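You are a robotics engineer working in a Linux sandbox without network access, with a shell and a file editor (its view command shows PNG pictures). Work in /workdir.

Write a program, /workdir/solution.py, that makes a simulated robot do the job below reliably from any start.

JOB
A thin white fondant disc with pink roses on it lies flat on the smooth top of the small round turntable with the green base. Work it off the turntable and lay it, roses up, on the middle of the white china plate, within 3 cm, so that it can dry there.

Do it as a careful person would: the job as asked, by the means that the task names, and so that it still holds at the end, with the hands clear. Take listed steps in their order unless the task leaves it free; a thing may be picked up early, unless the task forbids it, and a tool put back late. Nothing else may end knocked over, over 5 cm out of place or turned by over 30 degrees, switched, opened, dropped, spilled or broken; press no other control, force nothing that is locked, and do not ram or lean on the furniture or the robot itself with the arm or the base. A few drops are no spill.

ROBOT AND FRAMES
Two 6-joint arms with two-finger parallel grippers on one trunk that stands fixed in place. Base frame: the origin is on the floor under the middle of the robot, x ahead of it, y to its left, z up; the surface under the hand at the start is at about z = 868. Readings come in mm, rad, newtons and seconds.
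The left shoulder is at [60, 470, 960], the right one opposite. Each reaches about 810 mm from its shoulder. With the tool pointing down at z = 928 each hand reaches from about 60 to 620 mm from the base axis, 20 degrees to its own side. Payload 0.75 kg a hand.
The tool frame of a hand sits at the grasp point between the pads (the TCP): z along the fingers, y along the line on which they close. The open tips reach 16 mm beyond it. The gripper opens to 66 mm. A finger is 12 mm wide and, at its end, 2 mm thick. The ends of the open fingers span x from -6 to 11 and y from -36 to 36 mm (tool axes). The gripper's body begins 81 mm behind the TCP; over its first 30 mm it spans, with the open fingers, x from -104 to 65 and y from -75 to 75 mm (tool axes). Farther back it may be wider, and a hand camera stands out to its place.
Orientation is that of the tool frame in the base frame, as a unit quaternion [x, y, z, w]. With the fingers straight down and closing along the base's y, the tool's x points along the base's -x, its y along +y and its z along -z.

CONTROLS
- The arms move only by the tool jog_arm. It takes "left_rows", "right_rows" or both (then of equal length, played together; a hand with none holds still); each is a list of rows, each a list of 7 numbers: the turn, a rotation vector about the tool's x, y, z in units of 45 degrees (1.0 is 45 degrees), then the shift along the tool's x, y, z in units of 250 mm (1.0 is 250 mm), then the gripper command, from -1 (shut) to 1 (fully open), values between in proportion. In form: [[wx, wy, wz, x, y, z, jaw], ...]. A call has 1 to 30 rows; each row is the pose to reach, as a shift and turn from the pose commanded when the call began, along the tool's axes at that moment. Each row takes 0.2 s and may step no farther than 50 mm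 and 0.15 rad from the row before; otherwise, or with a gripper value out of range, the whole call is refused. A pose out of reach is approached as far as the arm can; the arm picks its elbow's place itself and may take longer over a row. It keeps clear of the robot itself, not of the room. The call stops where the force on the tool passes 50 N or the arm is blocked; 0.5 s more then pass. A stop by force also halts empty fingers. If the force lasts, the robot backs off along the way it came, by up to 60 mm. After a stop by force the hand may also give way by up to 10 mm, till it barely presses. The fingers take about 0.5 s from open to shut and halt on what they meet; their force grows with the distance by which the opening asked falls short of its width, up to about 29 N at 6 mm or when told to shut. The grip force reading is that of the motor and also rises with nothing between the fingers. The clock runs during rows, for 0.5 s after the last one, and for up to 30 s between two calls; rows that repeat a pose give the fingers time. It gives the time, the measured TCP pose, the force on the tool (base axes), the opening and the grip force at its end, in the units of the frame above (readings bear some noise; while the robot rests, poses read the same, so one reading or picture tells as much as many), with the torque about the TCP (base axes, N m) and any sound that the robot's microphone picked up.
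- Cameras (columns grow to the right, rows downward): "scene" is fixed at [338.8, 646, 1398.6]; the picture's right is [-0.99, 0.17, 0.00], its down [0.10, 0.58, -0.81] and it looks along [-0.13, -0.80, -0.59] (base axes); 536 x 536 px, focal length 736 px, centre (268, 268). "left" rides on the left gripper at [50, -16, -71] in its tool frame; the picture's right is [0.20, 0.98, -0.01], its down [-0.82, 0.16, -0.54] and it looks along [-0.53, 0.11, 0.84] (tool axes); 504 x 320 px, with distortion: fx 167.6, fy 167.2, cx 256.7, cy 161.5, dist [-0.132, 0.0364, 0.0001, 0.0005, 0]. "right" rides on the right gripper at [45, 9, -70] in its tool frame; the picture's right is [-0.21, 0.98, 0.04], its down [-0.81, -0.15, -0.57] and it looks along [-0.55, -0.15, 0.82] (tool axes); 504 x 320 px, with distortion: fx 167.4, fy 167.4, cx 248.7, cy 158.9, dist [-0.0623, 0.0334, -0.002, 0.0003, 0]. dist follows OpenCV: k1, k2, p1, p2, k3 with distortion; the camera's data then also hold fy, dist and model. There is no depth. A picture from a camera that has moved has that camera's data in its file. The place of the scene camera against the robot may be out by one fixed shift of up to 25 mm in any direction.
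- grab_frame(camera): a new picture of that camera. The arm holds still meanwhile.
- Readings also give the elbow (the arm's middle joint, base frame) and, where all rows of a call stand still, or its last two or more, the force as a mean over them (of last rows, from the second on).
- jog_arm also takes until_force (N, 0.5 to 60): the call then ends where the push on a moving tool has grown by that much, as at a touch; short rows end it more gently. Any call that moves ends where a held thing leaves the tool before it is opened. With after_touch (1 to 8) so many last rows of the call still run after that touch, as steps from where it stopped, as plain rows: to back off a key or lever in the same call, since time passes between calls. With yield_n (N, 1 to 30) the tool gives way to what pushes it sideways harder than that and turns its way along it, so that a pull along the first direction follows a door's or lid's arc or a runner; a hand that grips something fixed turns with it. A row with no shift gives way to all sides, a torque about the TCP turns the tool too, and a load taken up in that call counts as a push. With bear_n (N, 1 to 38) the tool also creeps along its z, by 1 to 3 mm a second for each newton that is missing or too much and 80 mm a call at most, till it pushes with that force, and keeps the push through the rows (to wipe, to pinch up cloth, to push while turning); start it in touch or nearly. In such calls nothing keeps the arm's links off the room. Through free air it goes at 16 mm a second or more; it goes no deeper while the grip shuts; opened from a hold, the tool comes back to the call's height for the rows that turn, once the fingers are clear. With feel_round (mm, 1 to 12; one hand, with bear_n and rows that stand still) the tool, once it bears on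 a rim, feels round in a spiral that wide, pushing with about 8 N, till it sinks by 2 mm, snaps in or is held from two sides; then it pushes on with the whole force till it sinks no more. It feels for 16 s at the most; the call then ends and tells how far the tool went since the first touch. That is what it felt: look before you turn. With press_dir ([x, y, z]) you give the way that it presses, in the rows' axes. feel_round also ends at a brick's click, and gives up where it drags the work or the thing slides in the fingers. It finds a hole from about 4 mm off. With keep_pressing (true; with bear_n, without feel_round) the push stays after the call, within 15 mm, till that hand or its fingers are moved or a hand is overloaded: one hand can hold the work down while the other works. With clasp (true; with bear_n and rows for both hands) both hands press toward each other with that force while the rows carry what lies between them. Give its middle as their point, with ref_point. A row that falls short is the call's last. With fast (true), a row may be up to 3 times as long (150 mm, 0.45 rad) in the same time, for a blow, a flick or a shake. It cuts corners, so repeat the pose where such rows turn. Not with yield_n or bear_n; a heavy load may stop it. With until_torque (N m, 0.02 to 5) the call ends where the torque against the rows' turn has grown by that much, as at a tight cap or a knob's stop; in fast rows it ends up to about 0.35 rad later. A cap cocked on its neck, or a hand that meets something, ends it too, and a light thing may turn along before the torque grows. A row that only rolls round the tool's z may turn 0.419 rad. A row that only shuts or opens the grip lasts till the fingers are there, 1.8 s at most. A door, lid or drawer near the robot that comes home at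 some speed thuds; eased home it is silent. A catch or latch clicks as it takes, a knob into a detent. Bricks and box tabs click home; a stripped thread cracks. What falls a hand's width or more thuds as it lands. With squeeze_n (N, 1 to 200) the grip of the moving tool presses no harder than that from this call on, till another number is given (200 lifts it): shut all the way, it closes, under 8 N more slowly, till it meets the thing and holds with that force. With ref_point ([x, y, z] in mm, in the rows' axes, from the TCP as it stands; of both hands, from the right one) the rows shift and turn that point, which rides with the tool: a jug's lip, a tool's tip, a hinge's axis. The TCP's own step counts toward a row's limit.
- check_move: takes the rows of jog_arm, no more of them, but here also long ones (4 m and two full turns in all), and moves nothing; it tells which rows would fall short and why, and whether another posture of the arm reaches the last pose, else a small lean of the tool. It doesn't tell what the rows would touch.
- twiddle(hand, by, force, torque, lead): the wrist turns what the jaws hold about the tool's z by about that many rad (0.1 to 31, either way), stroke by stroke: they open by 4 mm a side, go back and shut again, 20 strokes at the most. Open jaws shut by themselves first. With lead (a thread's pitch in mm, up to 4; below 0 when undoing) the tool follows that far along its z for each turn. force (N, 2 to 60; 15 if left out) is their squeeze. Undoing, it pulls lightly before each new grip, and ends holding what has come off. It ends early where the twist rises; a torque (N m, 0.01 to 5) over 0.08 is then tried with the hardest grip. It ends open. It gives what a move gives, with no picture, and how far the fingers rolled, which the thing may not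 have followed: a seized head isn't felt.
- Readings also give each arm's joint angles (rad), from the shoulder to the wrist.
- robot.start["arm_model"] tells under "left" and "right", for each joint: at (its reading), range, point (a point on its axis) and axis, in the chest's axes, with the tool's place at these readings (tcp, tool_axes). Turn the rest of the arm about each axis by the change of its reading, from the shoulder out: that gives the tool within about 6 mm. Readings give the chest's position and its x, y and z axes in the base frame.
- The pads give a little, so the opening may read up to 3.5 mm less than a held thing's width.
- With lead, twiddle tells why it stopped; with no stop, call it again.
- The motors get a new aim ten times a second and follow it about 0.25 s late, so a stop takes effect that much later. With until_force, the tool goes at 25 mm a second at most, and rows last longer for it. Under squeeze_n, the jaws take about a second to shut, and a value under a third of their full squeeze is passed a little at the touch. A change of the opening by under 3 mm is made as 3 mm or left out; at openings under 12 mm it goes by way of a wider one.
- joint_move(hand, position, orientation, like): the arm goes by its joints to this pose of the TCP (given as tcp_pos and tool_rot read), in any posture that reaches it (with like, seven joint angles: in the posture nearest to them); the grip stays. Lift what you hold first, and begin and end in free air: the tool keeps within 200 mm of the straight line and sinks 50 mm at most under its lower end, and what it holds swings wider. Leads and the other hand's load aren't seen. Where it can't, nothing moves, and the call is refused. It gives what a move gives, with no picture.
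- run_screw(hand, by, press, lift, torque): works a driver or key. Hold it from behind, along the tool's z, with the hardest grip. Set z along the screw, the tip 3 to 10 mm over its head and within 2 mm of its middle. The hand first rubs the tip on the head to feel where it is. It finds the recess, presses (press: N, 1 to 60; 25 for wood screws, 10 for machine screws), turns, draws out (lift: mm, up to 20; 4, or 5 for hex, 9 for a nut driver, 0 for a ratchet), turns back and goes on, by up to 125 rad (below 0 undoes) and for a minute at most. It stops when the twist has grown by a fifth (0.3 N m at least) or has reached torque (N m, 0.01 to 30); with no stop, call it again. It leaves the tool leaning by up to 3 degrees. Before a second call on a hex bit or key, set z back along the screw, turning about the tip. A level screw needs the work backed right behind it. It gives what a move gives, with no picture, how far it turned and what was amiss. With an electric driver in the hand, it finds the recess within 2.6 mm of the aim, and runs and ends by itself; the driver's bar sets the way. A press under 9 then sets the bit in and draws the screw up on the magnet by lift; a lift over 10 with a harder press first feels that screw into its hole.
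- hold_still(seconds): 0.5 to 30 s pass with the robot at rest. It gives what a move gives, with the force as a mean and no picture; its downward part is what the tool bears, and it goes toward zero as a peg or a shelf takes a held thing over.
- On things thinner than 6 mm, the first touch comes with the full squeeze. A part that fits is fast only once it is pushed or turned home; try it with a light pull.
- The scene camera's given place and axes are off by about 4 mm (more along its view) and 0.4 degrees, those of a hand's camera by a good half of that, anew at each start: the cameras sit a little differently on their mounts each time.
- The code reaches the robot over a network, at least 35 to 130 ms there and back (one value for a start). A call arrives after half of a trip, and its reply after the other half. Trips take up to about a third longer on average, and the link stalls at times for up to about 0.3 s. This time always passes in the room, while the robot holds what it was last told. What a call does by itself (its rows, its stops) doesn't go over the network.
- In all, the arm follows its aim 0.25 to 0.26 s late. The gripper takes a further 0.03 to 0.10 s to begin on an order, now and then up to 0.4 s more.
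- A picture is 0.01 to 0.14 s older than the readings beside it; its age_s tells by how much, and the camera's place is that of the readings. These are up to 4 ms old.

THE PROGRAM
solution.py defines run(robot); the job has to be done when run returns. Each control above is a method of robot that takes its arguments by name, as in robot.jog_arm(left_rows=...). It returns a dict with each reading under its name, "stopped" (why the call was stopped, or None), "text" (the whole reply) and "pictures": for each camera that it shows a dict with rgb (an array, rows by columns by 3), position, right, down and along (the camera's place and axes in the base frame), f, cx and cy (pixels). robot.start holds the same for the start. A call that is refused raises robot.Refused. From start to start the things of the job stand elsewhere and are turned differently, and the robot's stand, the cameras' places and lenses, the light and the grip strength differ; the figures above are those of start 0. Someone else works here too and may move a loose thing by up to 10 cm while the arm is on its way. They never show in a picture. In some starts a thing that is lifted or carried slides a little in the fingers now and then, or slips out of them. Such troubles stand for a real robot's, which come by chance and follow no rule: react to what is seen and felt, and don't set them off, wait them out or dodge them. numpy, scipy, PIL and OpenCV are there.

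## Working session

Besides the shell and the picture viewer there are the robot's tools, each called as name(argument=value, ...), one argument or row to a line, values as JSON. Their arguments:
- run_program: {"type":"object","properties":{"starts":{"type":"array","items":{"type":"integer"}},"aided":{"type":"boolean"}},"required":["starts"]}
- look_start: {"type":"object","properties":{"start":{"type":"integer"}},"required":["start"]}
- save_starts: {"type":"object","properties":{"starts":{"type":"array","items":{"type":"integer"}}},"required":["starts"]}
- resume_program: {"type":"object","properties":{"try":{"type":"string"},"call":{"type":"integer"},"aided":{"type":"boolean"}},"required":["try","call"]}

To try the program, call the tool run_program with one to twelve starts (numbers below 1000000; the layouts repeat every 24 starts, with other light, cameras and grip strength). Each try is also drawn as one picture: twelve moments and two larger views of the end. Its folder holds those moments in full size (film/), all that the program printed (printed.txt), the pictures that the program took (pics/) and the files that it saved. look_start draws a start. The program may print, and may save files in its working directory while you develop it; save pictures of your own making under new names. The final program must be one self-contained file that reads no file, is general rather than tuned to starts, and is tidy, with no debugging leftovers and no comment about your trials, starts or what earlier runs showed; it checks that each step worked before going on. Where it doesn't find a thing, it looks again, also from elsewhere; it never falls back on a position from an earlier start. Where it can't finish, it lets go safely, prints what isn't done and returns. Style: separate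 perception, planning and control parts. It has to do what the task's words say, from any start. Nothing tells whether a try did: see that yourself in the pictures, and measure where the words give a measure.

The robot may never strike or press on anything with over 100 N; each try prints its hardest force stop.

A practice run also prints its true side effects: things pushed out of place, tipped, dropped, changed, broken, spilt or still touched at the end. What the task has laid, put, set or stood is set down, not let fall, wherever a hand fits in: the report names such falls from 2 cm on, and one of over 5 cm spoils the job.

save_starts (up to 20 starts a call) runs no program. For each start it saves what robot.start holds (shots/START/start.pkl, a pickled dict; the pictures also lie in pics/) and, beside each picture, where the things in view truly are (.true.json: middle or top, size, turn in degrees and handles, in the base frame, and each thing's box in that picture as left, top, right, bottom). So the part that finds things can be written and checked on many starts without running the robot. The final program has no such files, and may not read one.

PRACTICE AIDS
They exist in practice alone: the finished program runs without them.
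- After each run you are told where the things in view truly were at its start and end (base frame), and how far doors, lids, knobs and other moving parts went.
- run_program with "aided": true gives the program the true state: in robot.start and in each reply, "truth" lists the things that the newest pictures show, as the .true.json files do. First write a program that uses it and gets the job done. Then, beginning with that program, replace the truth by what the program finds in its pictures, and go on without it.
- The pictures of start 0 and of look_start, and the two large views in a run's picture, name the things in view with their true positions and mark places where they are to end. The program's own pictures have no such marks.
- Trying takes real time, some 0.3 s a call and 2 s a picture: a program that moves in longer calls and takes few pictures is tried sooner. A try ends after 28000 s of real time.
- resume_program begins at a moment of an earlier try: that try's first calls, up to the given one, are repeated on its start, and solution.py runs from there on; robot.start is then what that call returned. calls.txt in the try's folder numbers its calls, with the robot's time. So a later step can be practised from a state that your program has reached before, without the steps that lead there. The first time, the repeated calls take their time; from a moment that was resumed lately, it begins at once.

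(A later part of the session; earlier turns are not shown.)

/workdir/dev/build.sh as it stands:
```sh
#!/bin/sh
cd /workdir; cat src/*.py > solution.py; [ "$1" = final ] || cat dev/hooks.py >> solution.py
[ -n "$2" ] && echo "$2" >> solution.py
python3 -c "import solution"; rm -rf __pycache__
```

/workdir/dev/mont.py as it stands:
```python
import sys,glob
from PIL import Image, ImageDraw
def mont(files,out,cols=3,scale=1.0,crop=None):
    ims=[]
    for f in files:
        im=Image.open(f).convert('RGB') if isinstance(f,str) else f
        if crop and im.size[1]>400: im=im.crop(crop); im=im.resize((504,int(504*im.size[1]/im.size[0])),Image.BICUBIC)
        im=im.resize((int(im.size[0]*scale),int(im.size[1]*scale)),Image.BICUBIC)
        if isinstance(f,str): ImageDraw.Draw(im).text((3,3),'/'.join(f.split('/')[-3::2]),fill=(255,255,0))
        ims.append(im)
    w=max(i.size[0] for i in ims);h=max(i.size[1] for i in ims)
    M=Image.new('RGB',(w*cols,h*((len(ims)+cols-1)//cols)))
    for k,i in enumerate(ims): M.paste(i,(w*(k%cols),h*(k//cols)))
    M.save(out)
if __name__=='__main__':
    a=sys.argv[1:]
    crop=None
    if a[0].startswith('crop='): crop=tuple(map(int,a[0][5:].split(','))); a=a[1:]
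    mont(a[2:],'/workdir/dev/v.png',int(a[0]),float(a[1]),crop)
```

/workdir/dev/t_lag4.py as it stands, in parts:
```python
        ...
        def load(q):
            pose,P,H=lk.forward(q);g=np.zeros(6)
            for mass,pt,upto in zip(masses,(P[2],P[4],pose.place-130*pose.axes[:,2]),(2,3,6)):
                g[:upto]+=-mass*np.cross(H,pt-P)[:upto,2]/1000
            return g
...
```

```bash
cd /workdir && cat src/30_plan.py src/40_ctl.py
```

```text
# ---------------------------------------------------------------------------
# Planning
# ---------------------------------------------------------------------------

RAKE_HOVER = 1.5         # the raking fingertips' height over what the disc lies on
RUN_UP = 9.0             # their distance from the disc as they come down
OFF_AXIS = 18.0          # a push that passes farther from the turntable's axis spins it
OVERHANG = 0.62          # wanted of the disc over the turntable's rim, in its radii
BITE = 14.0              # how far the fingers reach over the disc's faces
SLIDE_ON = 4.0           # how far it slides ahead as it comes off the lower finger
TAKE_GAP, LOOSE_GAP = 34.0, 46.0
TAKE_PITCHES = (27, 0), (34, 0.7), (41, 2.6)    # degrees under the level, and the cost of each
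LEAVE_PITCHES = (52, 0), (45, 0.7), (38, 2.6)
LAND_PITCH, LEAVE_ROLL = np.radians([38, 78])
DOUBTFUL = 5.5           # the disc is not picked up if laying it down would cost this much
TOO_AWKWARD = 16.0       # a way with this cost is not taken

# flip: 1 with the tool's y up, -1 with it down; bend: the side to which the wrist is bent
Grasp = namedtuple("Grasp", "heading pitch flip bend")


def rake_gap(survey):
    """The gap of two fingertips that keep the disc between them; wider where a wall is behind it."""
    return survey.disc_radius * (1.6 if survey.rest == "plate" else 0.9)


def raking_axes(facing, lean):
    """Fingers down with level tips; the camera's side faces that heading, and leans there."""
    x = along(facing)
    return np.column_stack([x, np.cross(-UP, x), -UP]) @ turn([0, -lean, 0])


def hovering(survey, spot, axes, height):
    """The pose over a spot with the raking fingertips that high over what the disc rests on."""
    lack = height - survey.hover(fingertips(Pose(spot, axes), rake_gap(survey)))
    return Pose(spot + lack * UP, axes)


def rake_distance(survey):
    """From the raking fingertips to the middle of the disc that they push."""
    return np.sqrt(survey.disc_radius ** 2 - (rake_gap(survey) / 2) ** 2) + TIP_HALF_WIDTH + 0.5


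def sloping(heading, pitch):
    return np.cos(pitch) * along(heading) - np.sin(pitch) * UP


def side_pose(grasp, gap, lower_tip, roll=0.0):
    """One finger over the other, both pitched down, with the lower one's tip at that point.

    roll turns the upper finger aside round the lower one, and the camera down.
    """
    z = sloping(grasp.heading, grasp.pitch)
    y = sloping(grasp.heading, grasp.pitch - grasp.flip * np.pi / 2)
    axes = np.column_stack([np.cross(y, z), y, z]) @ turn([0, 0, -grasp.flip * roll])
    return Pose(lower_tip + grasp.flip * gap / 2 * axes[:, 1], axes)


def holding_pose(survey, grasp, far_edge):
    """The pose in which the held disc's far edge is at that point."""
    free = (2 * survey.disc_radius - BITE) * sloping(grasp.heading, grasp.pitch)
    return side_pose(grasp, DISC_THICKNESS, far_edge - free)


def taking_poses(survey, grasp, middle):
    """The poses for taking a disc with that middle from the turntable's rim, in their order."""
    ahead = along(grasp.heading)
    middle = level(middle) + survey.height("top") * UP
    near_edge, far_edge = middle - survey.disc_radius * ahead, middle + survey.disc_radius * ahead
    under = near_edge + BITE * sloping(grasp.heading, grasp.pitch) - 7 * UP

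    def open_at(back, up):
        return side_pose(grasp, TAKE_GAP, under - back * ahead + up * UP)

    return dict(high=open_at(15, 95), above=open_at(26, 45), before=open_at(26, 6),
                under=open_at(0, 0),
                tilted=holding_pose(survey, grasp, far_edge + 2 * UP),
                lifted=holding_pose(survey, grasp, far_edge + 20 * UP))


def laying_poses(survey, grasp, rest):
    """The poses for laying the held disc on the middle of that rest, in their order.

    The disc's far edge lands first. Its near edge then sinks with the lower finger, which rolls
    until the disc slides off its pad.
    """
    ahead = along(grasp.heading)
    middle = level(survey.plate if rest == "plate" else survey.top) + survey.height(rest) * UP
    middle -= SLIDE_ON * ahead
    near_edge, far_edge = middle - survey.disc_radius * ahead, middle + survey.disc_radius * ahead
    carried = survey.height("top") + 20 - middle[2]
    landing = grasp._replace(pitch=LAND_PITCH)

    def loose(on, up, roll):
        return side_pose(grasp, LOOSE_GAP, near_edge + on * ahead + up * UP, roll)

    return dict(high=holding_pose(survey, landing, far_edge + carried * UP),
                above=holding_pose(survey, landing, far_edge + 18 * UP),
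                landed=holding_pose(survey, landing, far_edge + 2 * UP),
                steep=loose(6, 9, 0), rolling=loose(5, 9, LEAVE_ROLL / 2),
                rolled=loose(2, 8, LEAVE_ROLL), out=loose(-12, 10, LEAVE_ROLL),
                away=loose(-25, 75, LEAVE_ROLL))


def hand_outline(pose):
    """Points on the outside of the hand and wrist, without the fingertips."""
    boxes = [((-10, 10), (-55, 55), [-58]), ((-32, 14), (-75, 75), (-81, -103)),
             ((-104, 65), (-25, 25), (-84, -134)), ((-35, 35), (-35, 35), (-164, -234))]
    points = np.array([point for box in boxes for point in itertools.product(*box)], float)
    return pose.place + (points - TIPS) @ pose.axes.T


def clearance(survey, pose):
    """The hand's least distance from the turntable, the plate, the table, the deck and its arm's foot."""
    points = hand_outline(pose)
    x, z = points[:, 0], points[:, 2]
    drums = [(survey.top, survey.top_radius), (survey.plate, survey.plate_radius),
             (survey.linkage.shoulder + 150 * UP, 90)]
    return np.min([z - survey.height("table"), np.maximum(x - DECK_FRONT, z - DECK_TOP)]
                  + [np.maximum(length((points - lid)[:, :2]) - radius, z - lid[2])
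                     for lid, radius in drums])


def plan_swing(survey, pose, angles):
    """The joint angles for a pose with the wrist bent over to its other side.

    None unless the arm has room to go there by its joints.
    """
    for roll, twist in itertools.product((0, -1.6, 1.6), (0, -2, 2)):
        end = survey.angles_for(pose, np.r_[angles[:3], roll, -0.8 * np.sign(angles[4]), twist])
        if end is not None and end[4] * angles[4] < 0:
            room = min(min(clearance(survey, passed), survey.hover(fingertips(passed, FULL_GAP)))
                       for passed in map(survey.pose, np.linspace(angles, end, 10)[1:]))
            return end if room > 25 else None
    return None


def awkwardness(survey, poses, angles, bend=1):
    """How near the arm comes to its limits or to things on its way through the poses.

    Returns that and the joint angles at the end; infinity and None if there is no such way.
    """
    poses, worst = list(poses), 0.0
    if not all(map(survey.spans, poses)):
        return np.inf, None
    if bend * angles[4] < 0:
        angles, worst = plan_swing(survey, poses[0], angles), 1.5
        if angles is None:
            return np.inf, None
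    linkage, start = survey.linkage, survey.pose(angles)
    for end in poses:
        distance, angle = separation(start, end)
        for share in np.linspace(0, 1, 2 + int(max(distance / 60, angle / 0.25)))[1:]:
            pose = between(start, end, share)
            angles = survey.angles_for(pose, angles)
            if angles is None:
                return np.inf, None
            room = np.minimum(angles - linkage.lowest, linkage.highest - angles)
            lacks = np.r_[1 - room / [0.2, 0.2, 0.8, 0.2, 0.2, 0.2], 1 - bend * angles[4] / 0.4,
                          1.5 - clearance(survey, pose) / 16]
            worst = max(worst, 10 * np.square(np.maximum(lacks, 0)).sum())
            if worst > TOO_AWKWARD:
                return np.inf, None
        start = end
    return worst, angles


def cheapest(options, further_cost):
    """The (cost, option) with the least sum of its own and its further cost; (inf, None) if none."""
    best = np.inf, None
    for cost, option in sorted(options, key=lambda pair: pair[0]):
        if cost >= best[0]:
            break
        cost += further_cost(option)
        if cost < best[0]:
            best = cost, option
    return best


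def rim_spot(survey, heading):
    """Where the disc's middle should be for a hand that comes with that heading."""
    return survey.top - along(heading) * (survey.top_radius - (1 - OVERHANG) * survey.disc_radius)


def plan_laying(survey, grasp, rest, angles):
    """The cost and the grasp, turned if need be, with which to lay the disc on that rest."""
    options = [((change / 1.5) ** 2 + ((grasp.heading + change) / 1.2) ** 2 + cost,
                grasp._replace(heading=grasp.heading + change, pitch=np.radians(pitch)))
               for change in np.radians(np.arange(-75, 76, 15)) for pitch, cost in LEAVE_PITCHES]
    return cheapest(options, lambda option: awkwardness(
        survey, laying_poses(survey, option, rest).values(), angles, grasp.bend)[0])


def plan_grasp(survey, angles, raked):
    """The cost and the grasp for the disc as it lies (raked) or as it can be made to lie."""
    offset = level(survey.top - survey.disc)
    inward = heading_of(offset)
    if raked:
        headings = [(3 * (change / 0.3) ** 2, inward + change) for change in np.linspace(-0.3, 0.3, 7)]
    else:
        headings = [((heading / 0.6) ** 2 + length(offset) / 40 * abs(np.sin(heading - inward)), heading)
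                    for heading in np.radians(np.arange(-70, 71, 7))]

    def effort(grasp):
        poses = taking_poses(survey, grasp, survey.disc if raked else rim_spot(survey, grasp.heading))
        cost, lifted = awkwardness(survey, poses.values(), angles, grasp.bend)
        laying = np.inf if lifted is None else plan_laying(survey, grasp, "plate", lifted)[0]
        return cost + laying if laying < DOUBTFUL else np.inf

    return cheapest([(cost + pitch_cost, Grasp(heading, np.radians(pitch), flip, bend))
                     for cost, heading in headings for pitch, pitch_cost in TAKE_PITCHES
                     for bend in (1, -1) for flip in (-1, 1)], effort)


def plan_raking(survey, goal, angles):
    """The hand's axes for raking the disc to the goal, or None."""
    way = heading_of(goal - survey.disc)
    behind = -along(way) * (survey.disc_radius + RUN_UP)
    options = [(((lean - 0.2) / 0.25) ** 2 + 2 * (side < 0),
                raking_axes(way + np.pi * (side < 0), side * lean))
               for side in (1, -1) for lean in np.radians([3, 12, 20, 28, 36, 44])]
    return cheapest(options, lambda axes: awkwardness(
        survey, [hovering(survey, spot + behind, axes, height)
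                 for spot, height in ((survey.disc, 40), (survey.disc, 0), (goal, 0))], angles)[0])[1]


def plan_stroke(survey, goal, way, most):
    """The disc's next shift toward the goal, about along way; None if it has come far enough."""
    rest = level(goal - survey.disc)
    ahead = rest @ way
    aside = rest - ahead * way
    if survey.rest == "top":
        outward = unit(level(survey.disc - survey.top)) @ way
        if outward > 0.3:
            ahead = min(ahead, (OVERHANG * survey.disc_radius - survey.overhang) / outward)
    if ahead < 1.5:
        return None
    ahead = min(most, ahead if ahead < 9 else ahead - 4)
    return ahead * way + min(length(aside), 0.2 * ahead) * unit(aside)


def plan_view(survey, spot, distance, angles, facing=np.pi):
    """A pose that far over a spot from which the hand's camera sees it well, or None."""
    options = []
    for swing, lean in itertools.product(np.radians([0, -30, 30]), np.radians([12, 24, 36, 48])):
        axes = raking_axes(facing + swing, lean)
        options.append((swing ** 2 + 3 * lean ** 2, Pose(spot - axes @ [20, 0, distance], axes)))
    return cheapest(options, lambda pose: awkwardness(survey, [pose], angles)[0])[1]


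def free_spot(survey, axes, near):
    """The spot next to near where the raking fingertips would stand on the level beside the disc."""
    middle, radius = survey.top, survey.top_radius
    if survey.rest == "plate":
        middle, radius = survey.plate, PLATE_FOOT * survey.plate_radius
    steps = np.arange(-radius, radius, 2.0)
    spots = middle + np.array(list(itertools.product(steps, steps, [0])))
    corners = (spots[:, None] + fingertips(Pose(np.zeros(3), axes), rake_gap(survey)))[..., :2]
    margin = np.minimum(radius - 4 - length(corners - middle[:2]),
                        length(corners - survey.disc[:2]) - survey.disc_radius).min(1)
    return spots[np.argmax(30 * np.minimum(margin, 7) - length((spots - near)[:, :2]))]


# ---------------------------------------------------------------------------
# Control
# ---------------------------------------------------------------------------

class Setback(Exception):
    """A step did not work; the job takes a fresh look and goes on from there."""


class OutOfReach(Setback):
    """The working arm cannot do a step; the other one may."""


class Arm:
    """One arm, moved along paths of joint angles.

    A joint comes to rest short of its aim by its slack, and under it by its sag; both grow with its
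    load. They are learnt from every move, as is the offset of the aim that the motors hold.
    """

    SAG = np.array([0, 17, 12, 0, 0, 0]) / 1000
    SLACK, SLACK_PER_LOAD = np.array([2.8, 8, 3, 2, 4, 3.5]) / 1000, 0.011
    OFFSET_SPREAD = np.array([3, 3, 4, 0.008, 0.008, 0.008])

    def __init__(self, robot, side):
        self.robot, self.side = robot, side
        self.linkage = Linkage(robot.start, side)
        self.belief = Belief(sag=(self.SAG, [0.003] * 6), slack=(self.SLACK, 0.6 * self.SLACK),
                             offset=(0, self.OFFSET_SPREAD))
        self._read(robot.start)
        self.aim, self.wanted_gap = self.angles - 0.6 * self._lags(self.angles, 0), FULL_GAP

    def _read(self, reply):
        axes = Rotation.from_quat(reply[self.side + "_tool_rot"]).as_matrix()
        pose = Pose(reply[self.side + "_tcp_pos"] + axes @ TIPS, axes)
        rounded = np.array(reply[self.side + "_joint angles"])[self.linkage.joints]
        exact = self.linkage.angles_for(pose, rounded)
        self.angles = rounded if exact is None else exact
        self.gap = reply[self.side + "_finger_gap"]

    def grip(self, gap, **options):
        """Open or shut the fingers to that gap, with the arm at rest."""
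        self.wanted_gap = gap
        self._jog([self.aim] * 3, **options)

    def follow(self, path, learn=True):
        """Pass through the joint angles of the path; raises Setback if the arm is stopped."""
        stations, ways = [self.angles], []
        for angles in path:
            moves = np.abs(angles - stations[-1]) > 0.0008
            ways.append(np.sign(angles - stations[-1]) * moves)
            stations.append(np.where(moves, angles, stations[-1]))
        last_way = np.zeros(len(self.angles))
        for way in ways:
            last_way = np.where(way, way, last_way)
        aims, way = [], last_way
        for station, next_way in zip(stations[::-1], [last_way] + ways[::-1]):
            way = np.where(next_way, next_way, way)
            aims.insert(0, np.where(way, station - self._lags(station, way), self.aim))
        self._jog(aims)
        if learn:
            self._learn(last_way * (last_way * (self.angles - stations[0]) > 0.002))

    def swing(self, angles):
        """Go by the joints to these angles, into another posture."""
        pose, like = self.linkage.pose(angles), np.zeros(7)
        like[self.linkage.joints] = angles
        self._call(self.robot.joint_move, angles, hand=self.side, position=tcp_of(pose).tolist(),
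                   orientation=Rotation.from_matrix(pose.axes).as_quat().tolist(), like=like.tolist())
        self.belief.forget("offset", 0.3 * self.OFFSET_SPREAD)

    def _lags(self, angles, ways):
        """How far the joints rest from their aims after they have turned these ways."""
        loads = self.linkage.loads(angles)
        slacks = self.belief["slack"] + self.SLACK_PER_LOAD * np.abs(loads)
        return self.belief["sag"] * loads - ways * slacks

    def _learn(self, ways):
        """Learn from where the joints that have turned these ways have come to rest."""
        _, points, hinges = self.linkage.forward(self.aim)
        slopes = np.hstack([np.cross(hinges, self.linkage.hand.place - points), hinges]).T

        def aim():
            return self.aim + np.linalg.solve(slopes, self.belief["offset"])

        self.belief.loosen("offset", 0.11 * self.OFFSET_SPREAD)
        self.belief.loosen("slack", 0.0004)
        self.belief.fit(lambda: ways * (aim() + self._lags(self.angles, ways) - self.angles) / 0.0022)
        self.aim = aim()
        self.belief["offset"][:] = 0

    def _jog(self, aims, **options):
        steps = [self.aim]
        for aim in aims:
            distance, angle = separation(self.linkage.pose(steps[-1]), self.linkage.pose(aim))
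            steps.extend(np.linspace(steps[-1], aim, 2 + int(max(distance / 44, angle / 0.13)))[1:])
        for first in range(1, len(steps), 30):
            part, origin = steps[first:first + 30], self.linkage.pose(self.aim)
            rows = [[*(turn_vector(origin.axes.T @ pose.axes) / (np.pi / 4)).tolist(),
                     *(origin.axes.T @ (tcp_of(pose) - tcp_of(origin)) / 250).tolist(),
                     2 * self.wanted_gap / FULL_GAP - 1] for pose in map(self.linkage.pose, part)]
            self._call(self.robot.jog_arm, part[-1], **{self.side + "_rows": rows}, **options)

    def _call(self, control, aim, **arguments):
        try:
            reply = control(**arguments)
        except self.robot.Refused as refusal:
            raise Setback(f"a move of the {self.side} arm was refused: {refusal}") from refusal
        self._read(reply)
        self.aim = aim
        strayed = separation(self.linkage.pose(aim), self.linkage.pose(self.angles))[0] > 45
        if reply["stopped"] or strayed or "out of reach" in reply["text"]:
            self.aim = self.angles - self._lags(self.angles, 0)
            self.belief.forget("offset", 3 * self.OFFSET_SPREAD)
            raise Setback(f"the {self.side} arm stopped: {reply['stopped'] or 'short of its aim'}")


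def tcp_of(pose):
    return pose.place - pose.axes @ TIPS


def straight_path(model, end, angles, step):
    """Joint angles along the straight way to a pose, in steps that shorten at its end.

    model, a Linkage or a Survey, tells which pose goes with which angles.
    """
    start = model.pose(angles)
    distance, angle = separation(start, end)
    count = int(np.pi / 2 * max(distance, 250 * angle) / step) + 1
    path = []
    for share in np.sin(np.pi / 2 * np.arange(1, count + 1) / count):
        angles = model.angles_for(between(start, end, share), angles)
        if angles is None:
            raise Setback("a pose is out of the arm's reach")
        path.append(angles)
    return path


def draw_back(arm):
    """Raise an idle arm's hand and bring it near its shoulder, out of the way and of the view."""
    linkage, start = arm.linkage, arm.linkage.pose(arm.angles)
    outward = level(linkage.hand.place - linkage.shoulder)
    height = max(linkage.hand.place[2] + 20, linkage.shoulder[2] + 190)
    place = level(linkage.shoulder) + min(260, length(outward)) * unit(outward) + height * UP
    for axes in (linkage.hand.axes, start.axes):
        with contextlib.suppress(Setback):
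            arm.follow(straight_path(linkage, Pose(place, axes), arm.angles, 30))
            return
```

```bash
cd /workdir && cat src/50_job.py; cat dev/hooks.py; cat /tmp/extra.py
```

```text
# ---------------------------------------------------------------------------
# The job
# ---------------------------------------------------------------------------

STEPS = 20
SQUEEZE = 6.0            # N
CENTRED = 26.0           # the disc is left where it lies if it is this near the plate's middle

Sighting = namedtuple("Sighting", "by_hand by_either")   # the names of the things seen


class Job:
    def __init__(self, robot):
        self.robot = robot
        self.arms = [Arm(robot, side) for side in ("left", "right")]
        self.arm = self.survey = self.grasp = None
        self.chosen_for = None   # the rest of the disc for which the arm was chosen
        self.felt = None         # the rest whose height its fingertips have felt
        self.hover = RAKE_HOVER

    def do(self):
        """Work till the disc lies on the plate's middle; raises Setback if that fails."""
        self.find_things()
        trouble = "the disc is not on the middle of the plate"
        for _ in range(STEPS):
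            try:
                if self.next_step():
                    return
            except Setback as setback:
                trouble = str(setback)
                print("Setback:", trouble)
                self.back_off()
                if isinstance(setback, OutOfReach):
                    self.let_go()
                    self.use_arm(self.other(self.arm))
        self.let_go()
        raise Setback(trouble)

    def next_step(self):
        """Do what the disc's place calls for; tells whether it lies where it should."""
        survey = self.survey
        if self.holds():
            self.lay("plate")
            return False
        self.find_disc()
        if survey.rest == "plate" and survey.off_centre < CENTRED:
            return True
        if survey.rest == "table":
            raise Setback("the disc lies on the table")
        self.choose_arm()
        self.come_near()
        if survey.rest == "plate":
            self.rake(lambda: survey.plate)
        else:
            self.bring_to_rim()
            self.take()
        return False

    # Looking and moving

    def picture(self, camera):
        return Picture(self.robot.grab_frame(camera=camera)["pictures"][camera])

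    def look(self, fingers=False):
        """Bring the survey up to date; tells what was seen."""
        by_scene = self.survey.see_from_scene(self.picture("scene"))
        picture = self.picture(self.arm.side)
        if fingers:
            self.survey.see_fingers(picture, self.arm.angles, self.arm.gap)
        by_hand = self.survey.see_from_hand(picture, self.arm.angles)
        return Sighting(by_hand, by_hand | by_scene)

    def watch(self, within=7):
        """Look, and make sure that the hand knows its place and that the disc is in its own."""
        expected, sighting = self.survey.disc, self.look()
        if "disc" not in sighting.by_either or not sighting.by_hand & {"disc", self.survey.rest}:
            raise Setback("the cameras have lost sight of the disc")
        if length(level(self.survey.disc - expected)) > within:
            raise Setback("the disc is not where it was expected")

    @property
    def hand(self):
        return self.survey.pose(self.arm.angles)

    def tip_height(self):
        return self.survey.hover(fingertips(self.hand, self.arm.gap))

    def move(self, pose, step=28):
        """Go straight to a true pose, by at most step mm in a row."""
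        self.arm.follow(straight_path(self.survey, pose, self.arm.angles, step))

    def shift(self, vector, step=28):
        self.move(self.hand._replace(place=self.hand.place + vector), step)

    def reach(self, pose, bend=1):
        """Go to a true pose in free air, with the wrist bent to that side."""
        if bend * self.arm.angles[4] < 0:
            angles = plan_swing(self.survey, pose, self.arm.angles)
            if angles is None:
                raise Setback("the wrist has no room to bend over")
            self.arm.swing(angles)
        self.move(pose)

    def back_off(self):
        """Draw the fingers out along their length and raise them, as far as the arm can."""
        clear = self.survey.height("top") + 65
        with contextlib.suppress(Setback):
            if self.hand.place[2] < clear - 25:
                self.shift(-30 * self.hand.axes[:, 2], 10)
        with contextlib.suppress(Setback):
            if self.hand.place[2] < clear - 5:
                self.shift((clear - self.hand.place[2]) * UP, 15)

    # Finding

    def find_things(self):
        """Find the turntable, the disc and the plate."""
        height = min(arm.linkage.hand.place[2] for arm in self.arms) - 130
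        for arm, picture in self.overviews():
            sight = first_sight(picture, height)
            if sight:
                break
        else:
            raise Setback("the disc, the turntable and the plate were not all found")
        self.survey = Survey(sight)
        if arm:
            self.use_arm(arm)
            self.survey.see_from_hand(picture, arm.angles)
        else:
            self.survey.see_from_scene(picture)
            self.choose_arm()

    def overviews(self):
        """Pictures of the workplace from one place after another, each with the arm that took it."""
        yield None, Picture(self.robot.start["pictures"]["scene"])
        for arm in self.arms:
            yield arm, Picture(self.robot.start["pictures"][arm.side])
        for arm in self.arms:
            draw_back(arm)
        for _ in range(2):
            yield None, self.picture("scene")
            for arm in self.arms:
                yield arm, self.picture(arm.side)

    def choose_arm(self):
        """Work with the arm nearest to the disc, each time that it is found on another rest."""
        nearest = min(self.arms, key=lambda arm: length(arm.linkage.shoulder - self.survey.disc))
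        if self.chosen_for != self.survey.rest and nearest is not self.arm:
            self.use_arm(nearest)
        self.chosen_for = self.survey.rest

    def other(self, arm):
        return self.arms[1 - self.arms.index(arm)]

    def use_arm(self, arm):
        self.arm, self.felt, self.hover = arm, None, RAKE_HOVER
        self.survey.use_arm(arm.linkage, arm.angles)
        draw_back(self.other(arm))

    def look_around(self, spot, distance):
        """Look at a spot from one side after another; yields what is seen from each."""
        for facing in np.radians([180, 135, 225]):
            pose = plan_view(self.survey, spot, distance, self.arm.angles, facing)
            if pose is not None:
                self.reach(pose)
                yield self.look(fingers=True)

    def find_disc(self):
        """Look for the disc from where the hand is, then from over the turntable and the plate."""
        survey = self.survey
        spots = survey.disc, (survey.top + survey.plate) / 2, survey.plate
        sightings = itertools.chain([self.look()], *(self.look_around(spot, 160) for spot in spots))
        if not any("disc" in sighting.by_either for sighting in sightings):
            raise Setback("the disc is not to be seen")

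    def come_near(self):
        """Bring the hand down over the disc, no farther at a time than its camera bears out."""
        if self.arm.gap < 20:
            self.arm.grip(FULL_GAP)
        for distance in (100, 50) if self.survey.hand_placed else (160, 100, 50):
            sightings = self.look_around(self.survey.disc, distance)
            if not any("disc" in sighting.by_hand for sighting in sightings):
                raise OutOfReach("the hand's camera gets no view of the disc")

    # Raking

    def bring_to_rim(self):
        """Rake the disc till it overhangs where this hand, or else the other one, can take it."""
        survey, angles = self.survey, self.arm.angles
        overhangs = survey.overhang > BITE + 3
        if overhangs and plan_grasp(survey, angles, raked=True)[0] < 8:
            return
        grasp = plan_grasp(survey, angles, raked=False)[1]
        if grasp is None and overhangs:
            raise OutOfReach("the turntable's rim and the plate are not both in reach")
        from_other = heading_of(survey.top - self.other(self.arm).linkage.shoulder)
        heading = grasp.heading if grasp else from_other / 2
        off_axis = abs((survey.disc - survey.top) @ along(heading + np.pi / 2))
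        if off_axis > OFF_AXIS and plan_raking(survey, survey.top, angles) is not None:
            self.rake(lambda: survey.top)
        self.rake(lambda: rim_spot(survey, heading))

    def rake(self, goal):
        """Slide the disc by its edge to goal(), with two fingertips that clear what it lies on."""
        survey = self.survey
        way, distance = unit(level(goal() - survey.disc)), rake_distance(survey)
        axes = plan_raking(survey, goal(), self.arm.angles)
        if axes is None:
            raise OutOfReach("the disc's far side is out of reach")

        def behind(height):
            return hovering(survey, survey.disc - (distance + RUN_UP) * way, axes, height)

        self.arm.grip(rake_gap(survey))
        if self.felt != survey.rest:
            self.feel_ground(behind(0).place, axes)
        for height, step in ((22, 24), (9, 12), (self.hover, 4)):
            self.move(behind(height), step)
            self.watch()
        for most in [2] + [13] * 14:
            push = plan_stroke(survey, goal(), way, most)
            if push is None:
                break
            self.stroke(push, distance * way, axes)
        self.shift(-6 * way + 4 * UP, 5)
        self.shift(55 * UP)

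    def stroke(self, push, lead, axes):
        """Push the disc, whose middle lies by lead ahead of the fingertips, and see that it slid."""
        survey = self.survey
        aim = survey.disc + push
        self.move(hovering(survey, aim - lead, axes, self.hover), 5)
        survey.note_push(push)
        self.watch(within=20)
        if (length(level(survey.disc - lead - self.hand.place)) > 6
                or (aim - survey.disc) @ unit(push) > 2 + 0.6 * length(push)):
            self.hover = max(self.hover - 0.7, 0)
            raise Setback("the disc did not go along with the fingertips")

    def feel_ground(self, near, axes):
        """Lower the fingertips beside the disc till they stand, to learn their true height."""
        survey = self.survey
        for height in (24, 8):
            self.move(hovering(survey, free_spot(survey, axes, near), axes, height), height)
            self.watch()
        start, heights = self.hand, [self.tip_height()]
        stations = [survey.angles_for(Pose(start.place - (heights[0] + depth) * UP, start.axes),
                                      self.arm.angles) for depth in (2.5, 6, 9.5, 13)]
        for angles in itertools.takewhile(lambda station: station is not None, stations):
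            self.arm.follow([angles], learn=False)
            self.watch()
            heights.append(self.tip_height())
            if heights[-2] - heights[-1] < 0.7:
                survey.note_touch(self.arm.angles, self.arm.gap)
                self.felt = survey.rest
                self.shift(20 * UP, 10)
                return
        raise Setback("the fingertips did not come to stand beside the disc")

    # Taking and laying

    def take(self):
        """Take the overhanging disc by its faces and lift it."""
        survey = self.survey
        self.watch()
        grasp = plan_grasp(survey, self.arm.angles, raked=True)[1]
        if grasp is None or survey.overhang < BITE:
            raise Setback("the disc does not overhang where the hand can take it")
        self.reach(taking_poses(survey, grasp, survey.disc)["high"], grasp.bend)
        self.arm.grip(TAKE_GAP)
        for name, step in (("above", 20), ("before", 12), ("under", 6), ("tilted", 5)):
            expected = survey.disc
            if "disc" not in self.look().by_either or length(survey.disc - expected) > 7:
                raise Setback("the disc is not where it was expected")
            poses = taking_poses(survey, grasp, survey.disc)
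            self.move(poses[name], step)
        survey.held, self.grasp = True, grasp
        self.arm.grip(0, squeeze_n=SQUEEZE)
        self.check_hold()
        self.move(poses["lifted"], 8)

    def holds(self):
        self.survey.held = self.survey.held and 0.5 < self.arm.gap < 2 * DISC_THICKNESS
        return self.survey.held

    def check_hold(self):
        if not self.holds():
            raise Setback("the disc is not between the fingers")

    def lay(self, rest):
        """Carry the disc to that rest, land its far edge there and let the near edge down."""
        survey = self.survey
        self.look()
        for name, step in (("high", 24), ("above", 12), ("landed", 5)):
            if name != "landed":
                grasp = plan_laying(survey, self.grasp, rest, self.arm.angles)[1]
            if grasp is None:
                raise OutOfReach(f"the {rest} is out of reach")
            planned = laying_poses(survey, grasp, rest)[name]
            self.move(planned, step)
            self.check_hold()
            seen = self.look().by_either
            poses = laying_poses(survey, grasp, rest)
            if rest not in seen or separation(planned, poses[name])[0] > 8:
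                raise Setback(f"the {rest} is not where it was expected")
        self.arm.grip(LOOSE_GAP)
        for name, step in (("steep", 12), ("rolling", 18), ("rolled", 18), ("out", 5), ("away", 15)):
            self.move(poses[name], step)

    def let_go(self):
        """Put a disc that is still held back on the turntable, or else down where the hand is."""
        with contextlib.suppress(Setback):
            if self.holds():
                self.lay("top")
        with contextlib.suppress(Setback):
            if self.holds():
                edge = self.hand.place + (2 * self.survey.disc_radius - BITE) * self.hand.axes[:, 2]
                self.shift((self.survey.height(self.survey.rest_under(edge)) + 2 - edge[2]) * UP, 5)
                self.arm.grip(LOOSE_GAP)
        self.back_off()


def run(robot):
    try:
        Job(robot).do()
        print("The disc lies on the middle of the plate.")
    except Setback as setback:
        print("Not done:", setback)


# ===== development hooks =====
import sys, pickle, traceback, inspect
np.set_printoptions(precision=1, suppress=True, linewidth=200)
_run = run
class _Rec:
    def __init__(s, robot):
        s.r = robot; s.start = robot.start; s.Refused = robot.Refused; s.log = [('start', {}, robot.start)]; s.T = {}
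        s.note(robot.start)
    def note(s, r):
        for t in r.get('truth') or []: s.T[t['name']] = t
    def __getattr__(s, n):
        def f(**k):
            r = getattr(s.r, n)(**k); s.log.append((n, k, r)); s.note(r)
            if r.get('stopped') or any('sound' in k for k in r): print('   !! call', len(s.log) - 1, r.get('stopped'), {k: v for k, v in r.items() if 'sound' in k})
            return r
        return f
_IMS = []
def _ov(job, pic, tag):
    sv = job.survey; im = pic.rgb.astype(np.uint8).copy(); an = np.linspace(0, 2 * np.pi, 30, endpoint=False)
    for pts, col in ((circle(sv.top, sv.top_radius, an), (0, 0, 255)), (circle(sv.plate, sv.plate_radius, an), (0, 160, 0)), (circle(sv.disc, sv.disc_radius, an[::2]), (255, 120, 0)), (fingertips(job.hand, job.arm.gap), (255, 0, 0))):
        for p in pic.project(pts[pic.shows(pts)]): cv2.circle(im, tuple((p * 16).astype(int)), 14, col, -1, cv2.LINE_AA, 4)
    cv2.putText(im, tag, (4, 14), 0, 0.5, (255, 255, 0), 1); cv2.imwrite('ov_%s.jpg' % tag, im[..., ::-1], [1, 92])
def _who():
    return '/'.join([f.function for f in inspect.stack()[2:5] if f.function not in ('next_step', 'do', 'run', '_look', '_mv')][::-1][-2:])
def _hook(rec):
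    info = []; pics = []
    G = globals(); m0 = measure_marks; c0 = Survey._fit; l0 = Job.look; p0 = Job.picture; v0 = Job.move; g0 = Arm.grip
    def mm(*a):
        r = m0(*a); info.append('m%d' % len(r.numbers) if r.noise < 1 else 'mc'); return r
    def cc(s, *a):
        r = c0(s, *a); n = [len(x.angles) for x in r]; info.append('(%d %d %d)' % (n[0], n[1], sum(n[2:]))); return r
    def pic(s, cam):
        p = p0(s, cam); pics.append((p, '%03d%s' % (len(rec.log) - 1, cam[0]))); info.append('|'); return p
    def _look(s, *a, **k):
        info.clear(); pics.clear(); h0 = s.hand.place - s.survey.top
        r = l0(s, *a, **k); sv = s.survey; T = rec.T
        for p, tag in pics: _ov(s, p, tag)
        x = ''
        if 'pink rose topper' in T and 'turntable plate' in T:
            d = T['pink rose topper']; t = T['turntable plate']
            x = 'TRUE d%s tilt %s top%s spin %s' % (np.array(d['centre']) - t['centre'], d['tilt'], t['centre'][:2], t['now'])
        print('%3d look %-14s' % (len(rec.log) - 1, _who()[-14:]), ''.join(sorted(x[0] for x in r.by_hand)).ljust(3), sv.rest, 'd', (sv.disc - sv.top)[:2], 'oh%.1f' % sv.overhang, 'tip%.1f' % s.tip_height(), 'corr', s.hand.place - sv.top - h0, ' '.join(info), x)
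        return r
    def _mv(s, pose, *a, **k):
        v0(s, pose, *a, **k); print('%3d move %-14s' % (len(rec.log) - 1, _who()[-14:]), pose.place - s.survey.top, 'err', s.hand.place - pose.place, 'gap', s.arm.gap)
    def gr(s, gap, **k):
        g0(s, gap, **k); print('%3d grip' % (len(rec.log) - 1), gap, '->', s.gap, rec.log[-1][2][s.side + '_gripper_force'])
    def wrap(n):
        f = G[n]
        def w(*a, **k):
            r = f(*a, **k)
            if inspect.stack()[1].function != 'effort': print('   ', n, k, (round(float(r[0]), 2), r[1] and (round(np.degrees(r[1].heading)), round(np.degrees(r[1].pitch)), r[1].flip, r[1].bend)) if isinstance(r, tuple) else r if r is None else (r[:, 0] * 10, r[:, 2] * 10))
            return r
        G[n] = w
    for n in ('plan_grasp', 'plan_laying', 'plan_raking'): wrap(n)
    G['measure_marks'] = mm; Survey._fit = cc; Job.look = _look; Job.picture = pic; Job.move = _mv; Arm.grip = gr
    i0 = Job.__init__
    def init(s, r): i0(s, r); rec.job = s
    Job.__init__ = init
def run(robot):
    out = sys.stdout; sys.stdout = open('out.txt', 'w'); rec = _Rec(robot); _hook(rec)
    try: _run(rec)
    except Exception: traceback.print_exc(file=sys.stdout)
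    sv = rec.job.survey
    if sv: print('END top', sv.top, 'R%.1f' % sv.top_radius, 'plate', sv.plate, 'R%.1f' % sv.plate_radius, 'disc', sv.disc, 'r%.1f' % sv.disc_radius, 'mount', sv.belief['mount'], 'calls', len(rec.log))
    sys.stdout.close(); sys.stdout = out
    pickle.dump(rec.log, open('log.pkl', 'wb'))
    print(''.join(l for l in open('out.txt') if l[:3] in ('Set', 'Not', 'The', 'Tra') or '!!' in l)[-700:])

# experiments
_lp = laying_poses; _pl0 = plan_laying; _init = Job.find_things
MODE = {}
def _ft(s):
    _init(s); y = s.survey.top[1]; z = s.robot.start['right_tcp_pos']
    T = {t['name']: t for t in s.robot.start['truth']}; c = T['side plate']['centre']
    MODE['m'] = 'switch' if c[1] > 115 else 'nudge'; MODE['n'] = 0
    MODE['off'] = np.array([[0, 36, 0], [34, 0, 0], [-30, -22, 0]][int(c[0]) % 3]); print('   mode', MODE)
Job.find_things = _ft
def laying_poses(sv, g, rest):
    p = _lp(sv, g, rest)
    if MODE['m'] == 'nudge' and rest == 'plate': p = {k: Pose(v.place + MODE['off'], v.axes) for k, v in p.items()}
    return p
def plan_laying(sv, g, rest, q):
    if MODE['m'] == 'switch' and rest == 'plate' and sv.linkage.shoulder[1] < 0:
        if sv.held: MODE['n'] = 1
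        if MODE['n']: return np.inf, None
    return _pl0(sv, g, rest, q)
```

```bash
cd /workdir && sed -n 81,125p runs/016_start22/out.txt | cut -c1-220
```

```text
107 move lay            [-31.  122.8 -30.2] err [-1.4  0.9  0.8] gap 46.1
108 move lay            [-44.  122.7  34.8] err [-1.3  0.7 -2.1] gap 46.1
110 look find_disc      dpt plate d [  9.1 142.4] oh100.3 tip57.3 corr [0.2 0.3 0.5] | (0 13 0) (53 13 0) m5 (53 13 0) | m5 (49 31 69) TRUE d[  9. 143. -36.] tilt 0 top[431.0, -133.0] spin -2.7
112 move k_around/reach [-37.7 142.4 114.7] err [-1.7  0.3  0.1] gap 66.0
114 look r>/look_around dpt plate d [  9.1 142.4] oh100.2 tip146.4 corr [ -6.1 -11.5   3.8] | m5 (55 19 0) | m5 (62 43 91) TRUE d[  9. 143. -36.] tilt 0 top[431.0, -133.0] spin -2.7
115 move k_around/reach [-13.3 142.4  59.9] err [-0.5  0.9  0.4] gap 66.0
117 look r>/look_around dpt plate d [  9.1 142.3] oh100.1 tip95.3 corr [-0.5  0.4 -0.5] | m5 (53 12 0) | m6 (60 33 80) TRUE d[  9. 143. -36.] tilt 0 top[431.0, -133.0] spin -2.7
118 move k_around/reach [  7.  142.3  14.2] err [-0.  -1.2  0.8] gap 66.0
120 look r>/look_around dpt plate d [  9.  142.2] oh100.0 tip55.5 corr [-0.3  0.4 -0.4] | m5 (46 11 0) | m9 (45 10 60) TRUE d[  9. 143. -36.] tilt 0 top[431.0, -133.0] spin -2.7
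    plan_raking {} None
Setback: the disc's far side is out of reach
121 move back_off/shift [ -5.5 141.3  41.9] err [0.1 0.2 1.7] gap 66.0
122 move back_off/shift [ -5.5 141.6  65. ] err [-1.1  1.8 -0.8] gap 66.0
125 look find_disc      pt  plate d [  9.1 142.2] oh100.1 tip304.1 corr [3.4 5.1 1.3] | m5 (52 19 0) | (38 8 0) TRUE d[  9. 143. -36.] tilt 0 top[431.0, -133.0] spin -2.7
126 move k_around/reach [-37.7 142.2 114.6] err [ 0.6 -0.6  0.7] gap 46.1
128 look r>/look_around dpt plate d [  9.1 142.3] oh100.1 tip140.7 corr [-5.9 -0.2 -2.9] | m5 (52 20 0) | m5 (58 45 88) TRUE d[  9. 143. -36.] tilt 0 top[431.0, -133.0] spin -2.7
129 move k_around/reach [-13.3 142.3  59.8] err [-2.  -1.9 -0.1] gap 46.1
131 look r>/look_around dpt plate d [  9.  142.2] oh100.0 tip97.7 corr [ 0.3 -1.   0.1] | m5 (53 13 0) | m6 (50 37 100) TRUE d[  9. 143. -36.] tilt 0 top[431.0, -133.0] spin -2.7
132 move k_around/reach [  7.  142.2  14.1] err [-1.1  0.   1. ] gap 46.1
134 look r>/look_around dpt plate d [  9.  142.1] oh99.9 tip56.0 corr [ 0.4 -0.8 -0.1] | m5 (49 11 0) | m10 (32 11 68) TRUE d[  9. 143. -36.] tilt 0 top[431.0, -133.0] spin -2.7
    plan_raking {} None
Setback: the disc's far side is out of reach
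135 move back_off/shift [ -5.9 141.6  42.4] err [-0.4  0.4 -2. ] gap 46.1
136 move back_off/shift [ -6.3 141.9  65. ] err [-0.  -1.  -2.9] gap 46.1
139 look find_disc      t   plate d [  9.1 142.1] oh99.9 tip301.6 corr [-1.3  0.7 -0.3] | m5 (52 19 0) | (0 8 0) TRUE d[  9. 143. -36.] tilt 0 top[431.0, -133.0] spin -2.7
140 move k_around/reach [-37.7 142.1 114.6] err [-0.1 -0.2 -2.6] gap 66.0
142 look r>/look_around dpt plate d [  8.9 142.3] oh100.1 tip146.8 corr [ -3.8 -11.6   5.2] | m5 (55 19 0) | m5 (60 41 88) TRUE d[  9. 143. -36.] tilt 0 top[431.0, -133.0] spin -2.7
143 move k_around/reach [-13.5 142.3  59.8] err [ 0.9  2.8 -1.8] gap 66.0
145 look r>/look_around dpt plate d [  8.9 142.1] oh99.9 tip94.1 corr [-0.5  1.3 -1.6] | m5 (56 13 0) | m6 (58 31 75) TRUE d[  9. 143. -36.] tilt 0 top[431.0, -133.0] spin -2.7
146 move k_around/reach [ 16.8 137.5  13.3] err [ 0.5  1.3 -0.4] gap 66.0
148 look r>/look_around dpt plate d [  8.9 142.3] oh100.1 tip55.7 corr [2.3 1.6 1.1] | m5 (52 10 0) | m10 (43 0 51) TRUE d[  9. 143. -36.] tilt 0 top[431.0, -133.0] spin -2.7
    plan_raking {} (array([ 7.9,  5.8, -2.1]), array([-1.7, -1.2, -9.8]))
149 grip 50.325736021537324 -> 49.9 0.0
Setback: a pose is out of the arm's reach
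150 move back_off/shift [ 13.5 143.6  43.3] err [-0.6  0.3  1.7] gap 49.9
151 move back_off/shift [ 13.  143.9  65. ] err [-1.2  0.8 -1.4] gap 49.9
153 look find_disc      dpt plate d [  8.9 142.2] oh100.0 tip105.6 corr [-0.  -0.4  0.3] | m5 (54 17 0) | m8 (55 22 72) TRUE d[  9. 143. -36.] tilt 0 top[431.0, -133.0] spin -2.7
154 move k_around/reach [-13.5 142.2  59.8] err [-0.3 -0.6  0.1] gap 49.9
156 look r>/look_around dpt plate d [  8.9 141.9] oh99.8 tip96.7 corr [-1.3 -1.5 -0.4] | m5 (57 12 0) | m6 (52 34 85) TRUE d[  9. 143. -36.] tilt 0 top[431.0, -133.0] spin -2.7
157 move k_around/reach [  6.9 141.9  14.1] err [-3.2 -1.4  0.5] gap 49.9
159 look r>/look_around dpt plate d [  8.9 142. ] oh99.8 tip55.4 corr [-0.1  0.5 -0.2] | m5 (49 12 0) | m9 (43 16 64) TRUE d[  9. 143. -36.] tilt 0 top[431.0, -133.0] spin -2.7
    plan_raking {} None
Setback: the disc's far side is out of reach
160 move back_off/shift [ -8.4 141.2  41.9] err [ 1.2 -1.8  1.3] gap 49.9
161 move back_off/shift [ -7.2 139.4  65. ] err [-0.6 -0.2 -2.9] gap 49.9
```

```bash
cd /workdir/dev && cat lib.py | head -30; OMP_NUM_THREADS=1 python3 - <<'E'
import pickle
L=pickle.load(open('../runs/016_start22/log.pkl','rb'))
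last=None
for i,(n,k,r) in enumerate(L):
    for t in r.get('truth') or []:
        if t['name']=='side plate':
            if t['centre']!=last: print(i,n,r.get('time_s'),t['centre'],t.get('size'),t.get('tilt'))
            last=t['centre']
E
sed -n 125,400p ../runs/016_start22/out.txt | grep -v look | cut -c1-150 | grep -v 'k_around\|back_off' | head -70
```

```text
import glob,sys,pickle,json
sys.path.insert(0,'/workdir/dev')
src=''.join(open(f).read() for f in sorted(glob.glob('/workdir/src/*.py')))
open('/workdir/dev/_all.py','w').write(src)
from _all import *
from reach import things
from mont import mont
from PIL import Image
np.set_printoptions(precision=1,suppress=True,linewidth=200)
def thing(r,n):
    for t in r.get('truth') or []:
        if t['name']==n: return t
def draw(pic,sets,k=2):
    im=cv2.resize(pic.rgb.astype(np.uint8),None,fx=k,fy=k,interpolation=cv2.INTER_CUBIC)
    for pts,col in sets:
        for p in np.reshape(pts,(-1,2)):
            if np.abs(p).max()<3000: cv2.circle(im,tuple(((p+.5)*k*16-8).astype(int)),20,col,-1,cv2.LINE_AA,4)
    return Image.fromarray(im)
def overlay(sv,pic,k=2,extra=()):
    an=np.linspace(0,2*np.pi,40,endpoint=False)
    def P(x): x=x[pic.shows(x)]; return pic.project(x)
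    return draw(pic,[(P(circle(sv.top,sv.top_radius,an)),(0,0,255)),(P(circle(sv.plate,sv.plate_radius,an)),(0,160,0)),(P(circle(sv.disc,sv.disc_radius,an[::2])),(255,120,0)),(P(sv.disc+MARKS@disc_axes(sv.disc_radius,sv.belief["disc"][3])),(0,255,255))]+[(P(np.reshape(e,(-1,3))),(255,0,0)) for e in extra],k)
0 start 0.0 [467.0, 92.0, 836.0] [186.0, 183.0, 19.0] 0
30 jog_arm 30.2 [473.0, 35.0, 836.0] [186.0, 183.0, 19.0] 0
107 jog_arm 112.4 [467.0, 30.0, 836.0] [186.0, 183.0, 19.0] 0
    plan_raking {} None
Setback: the disc's far side is out of reach
    plan_raking {} None
Setback: the disc's far side is out of reach
    plan_raking {} None
Setback: the disc's far side is out of reach
    plan_raking {} None
Setback: the disc's far side is out of reach
    plan_raking {} None
Setback: the disc's far side is out of reach
    plan_raking {} None
Setback: the disc's far side is out of reach
    plan_raking {} None
Setback: the disc's far side is out of reach
    plan_raking {} None
Setback: the disc's far side is out of reach
    plan_raking {} None
Setback: the disc's far side is out of reach
    plan_raking {} None
Setback: the disc's far side is out of reach
    plan_raking {} None
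Setback: the disc's far side is out of reach
    plan_raking {} None
Setback: the disc's far side is out of reach
    plan_raking {} None
Setback: the disc's far side is out of reach
    plan_raking {} None
Setback: the disc's far side is out of reach
Not done: the disc's far side is out of reach
END top [ 430.5 -134.2  876.4] R74.0 plate [466.8  28.3 846.5] R92.8 disc [439.2   7.9 836.7] r31.5 mount [0. 0. 0.] calls 357
```

```bash
cd /workdir && dev/build.sh dev && tail -5 solution.py
```

```text
    sv = rec.job.survey
    if sv: print('END top', sv.top, 'R%.1f' % sv.top_radius, 'plate', sv.plate, 'R%.1f' % sv.plate_radius, 'disc', sv.disc, 'r%.1f' % sv.disc_radius, 'mount', sv.belief['mount'], 'calls', len(rec.log))
    sys.stdout.close(); sys.stdout = out
    pickle.dump(rec.log, open('log.pkl', 'wb'))
    print(''.join(l for l in open('out.txt') if l[:3] in ('Set', 'Not', 'The', 'Tra') or '!!' in l)[-700:])
```

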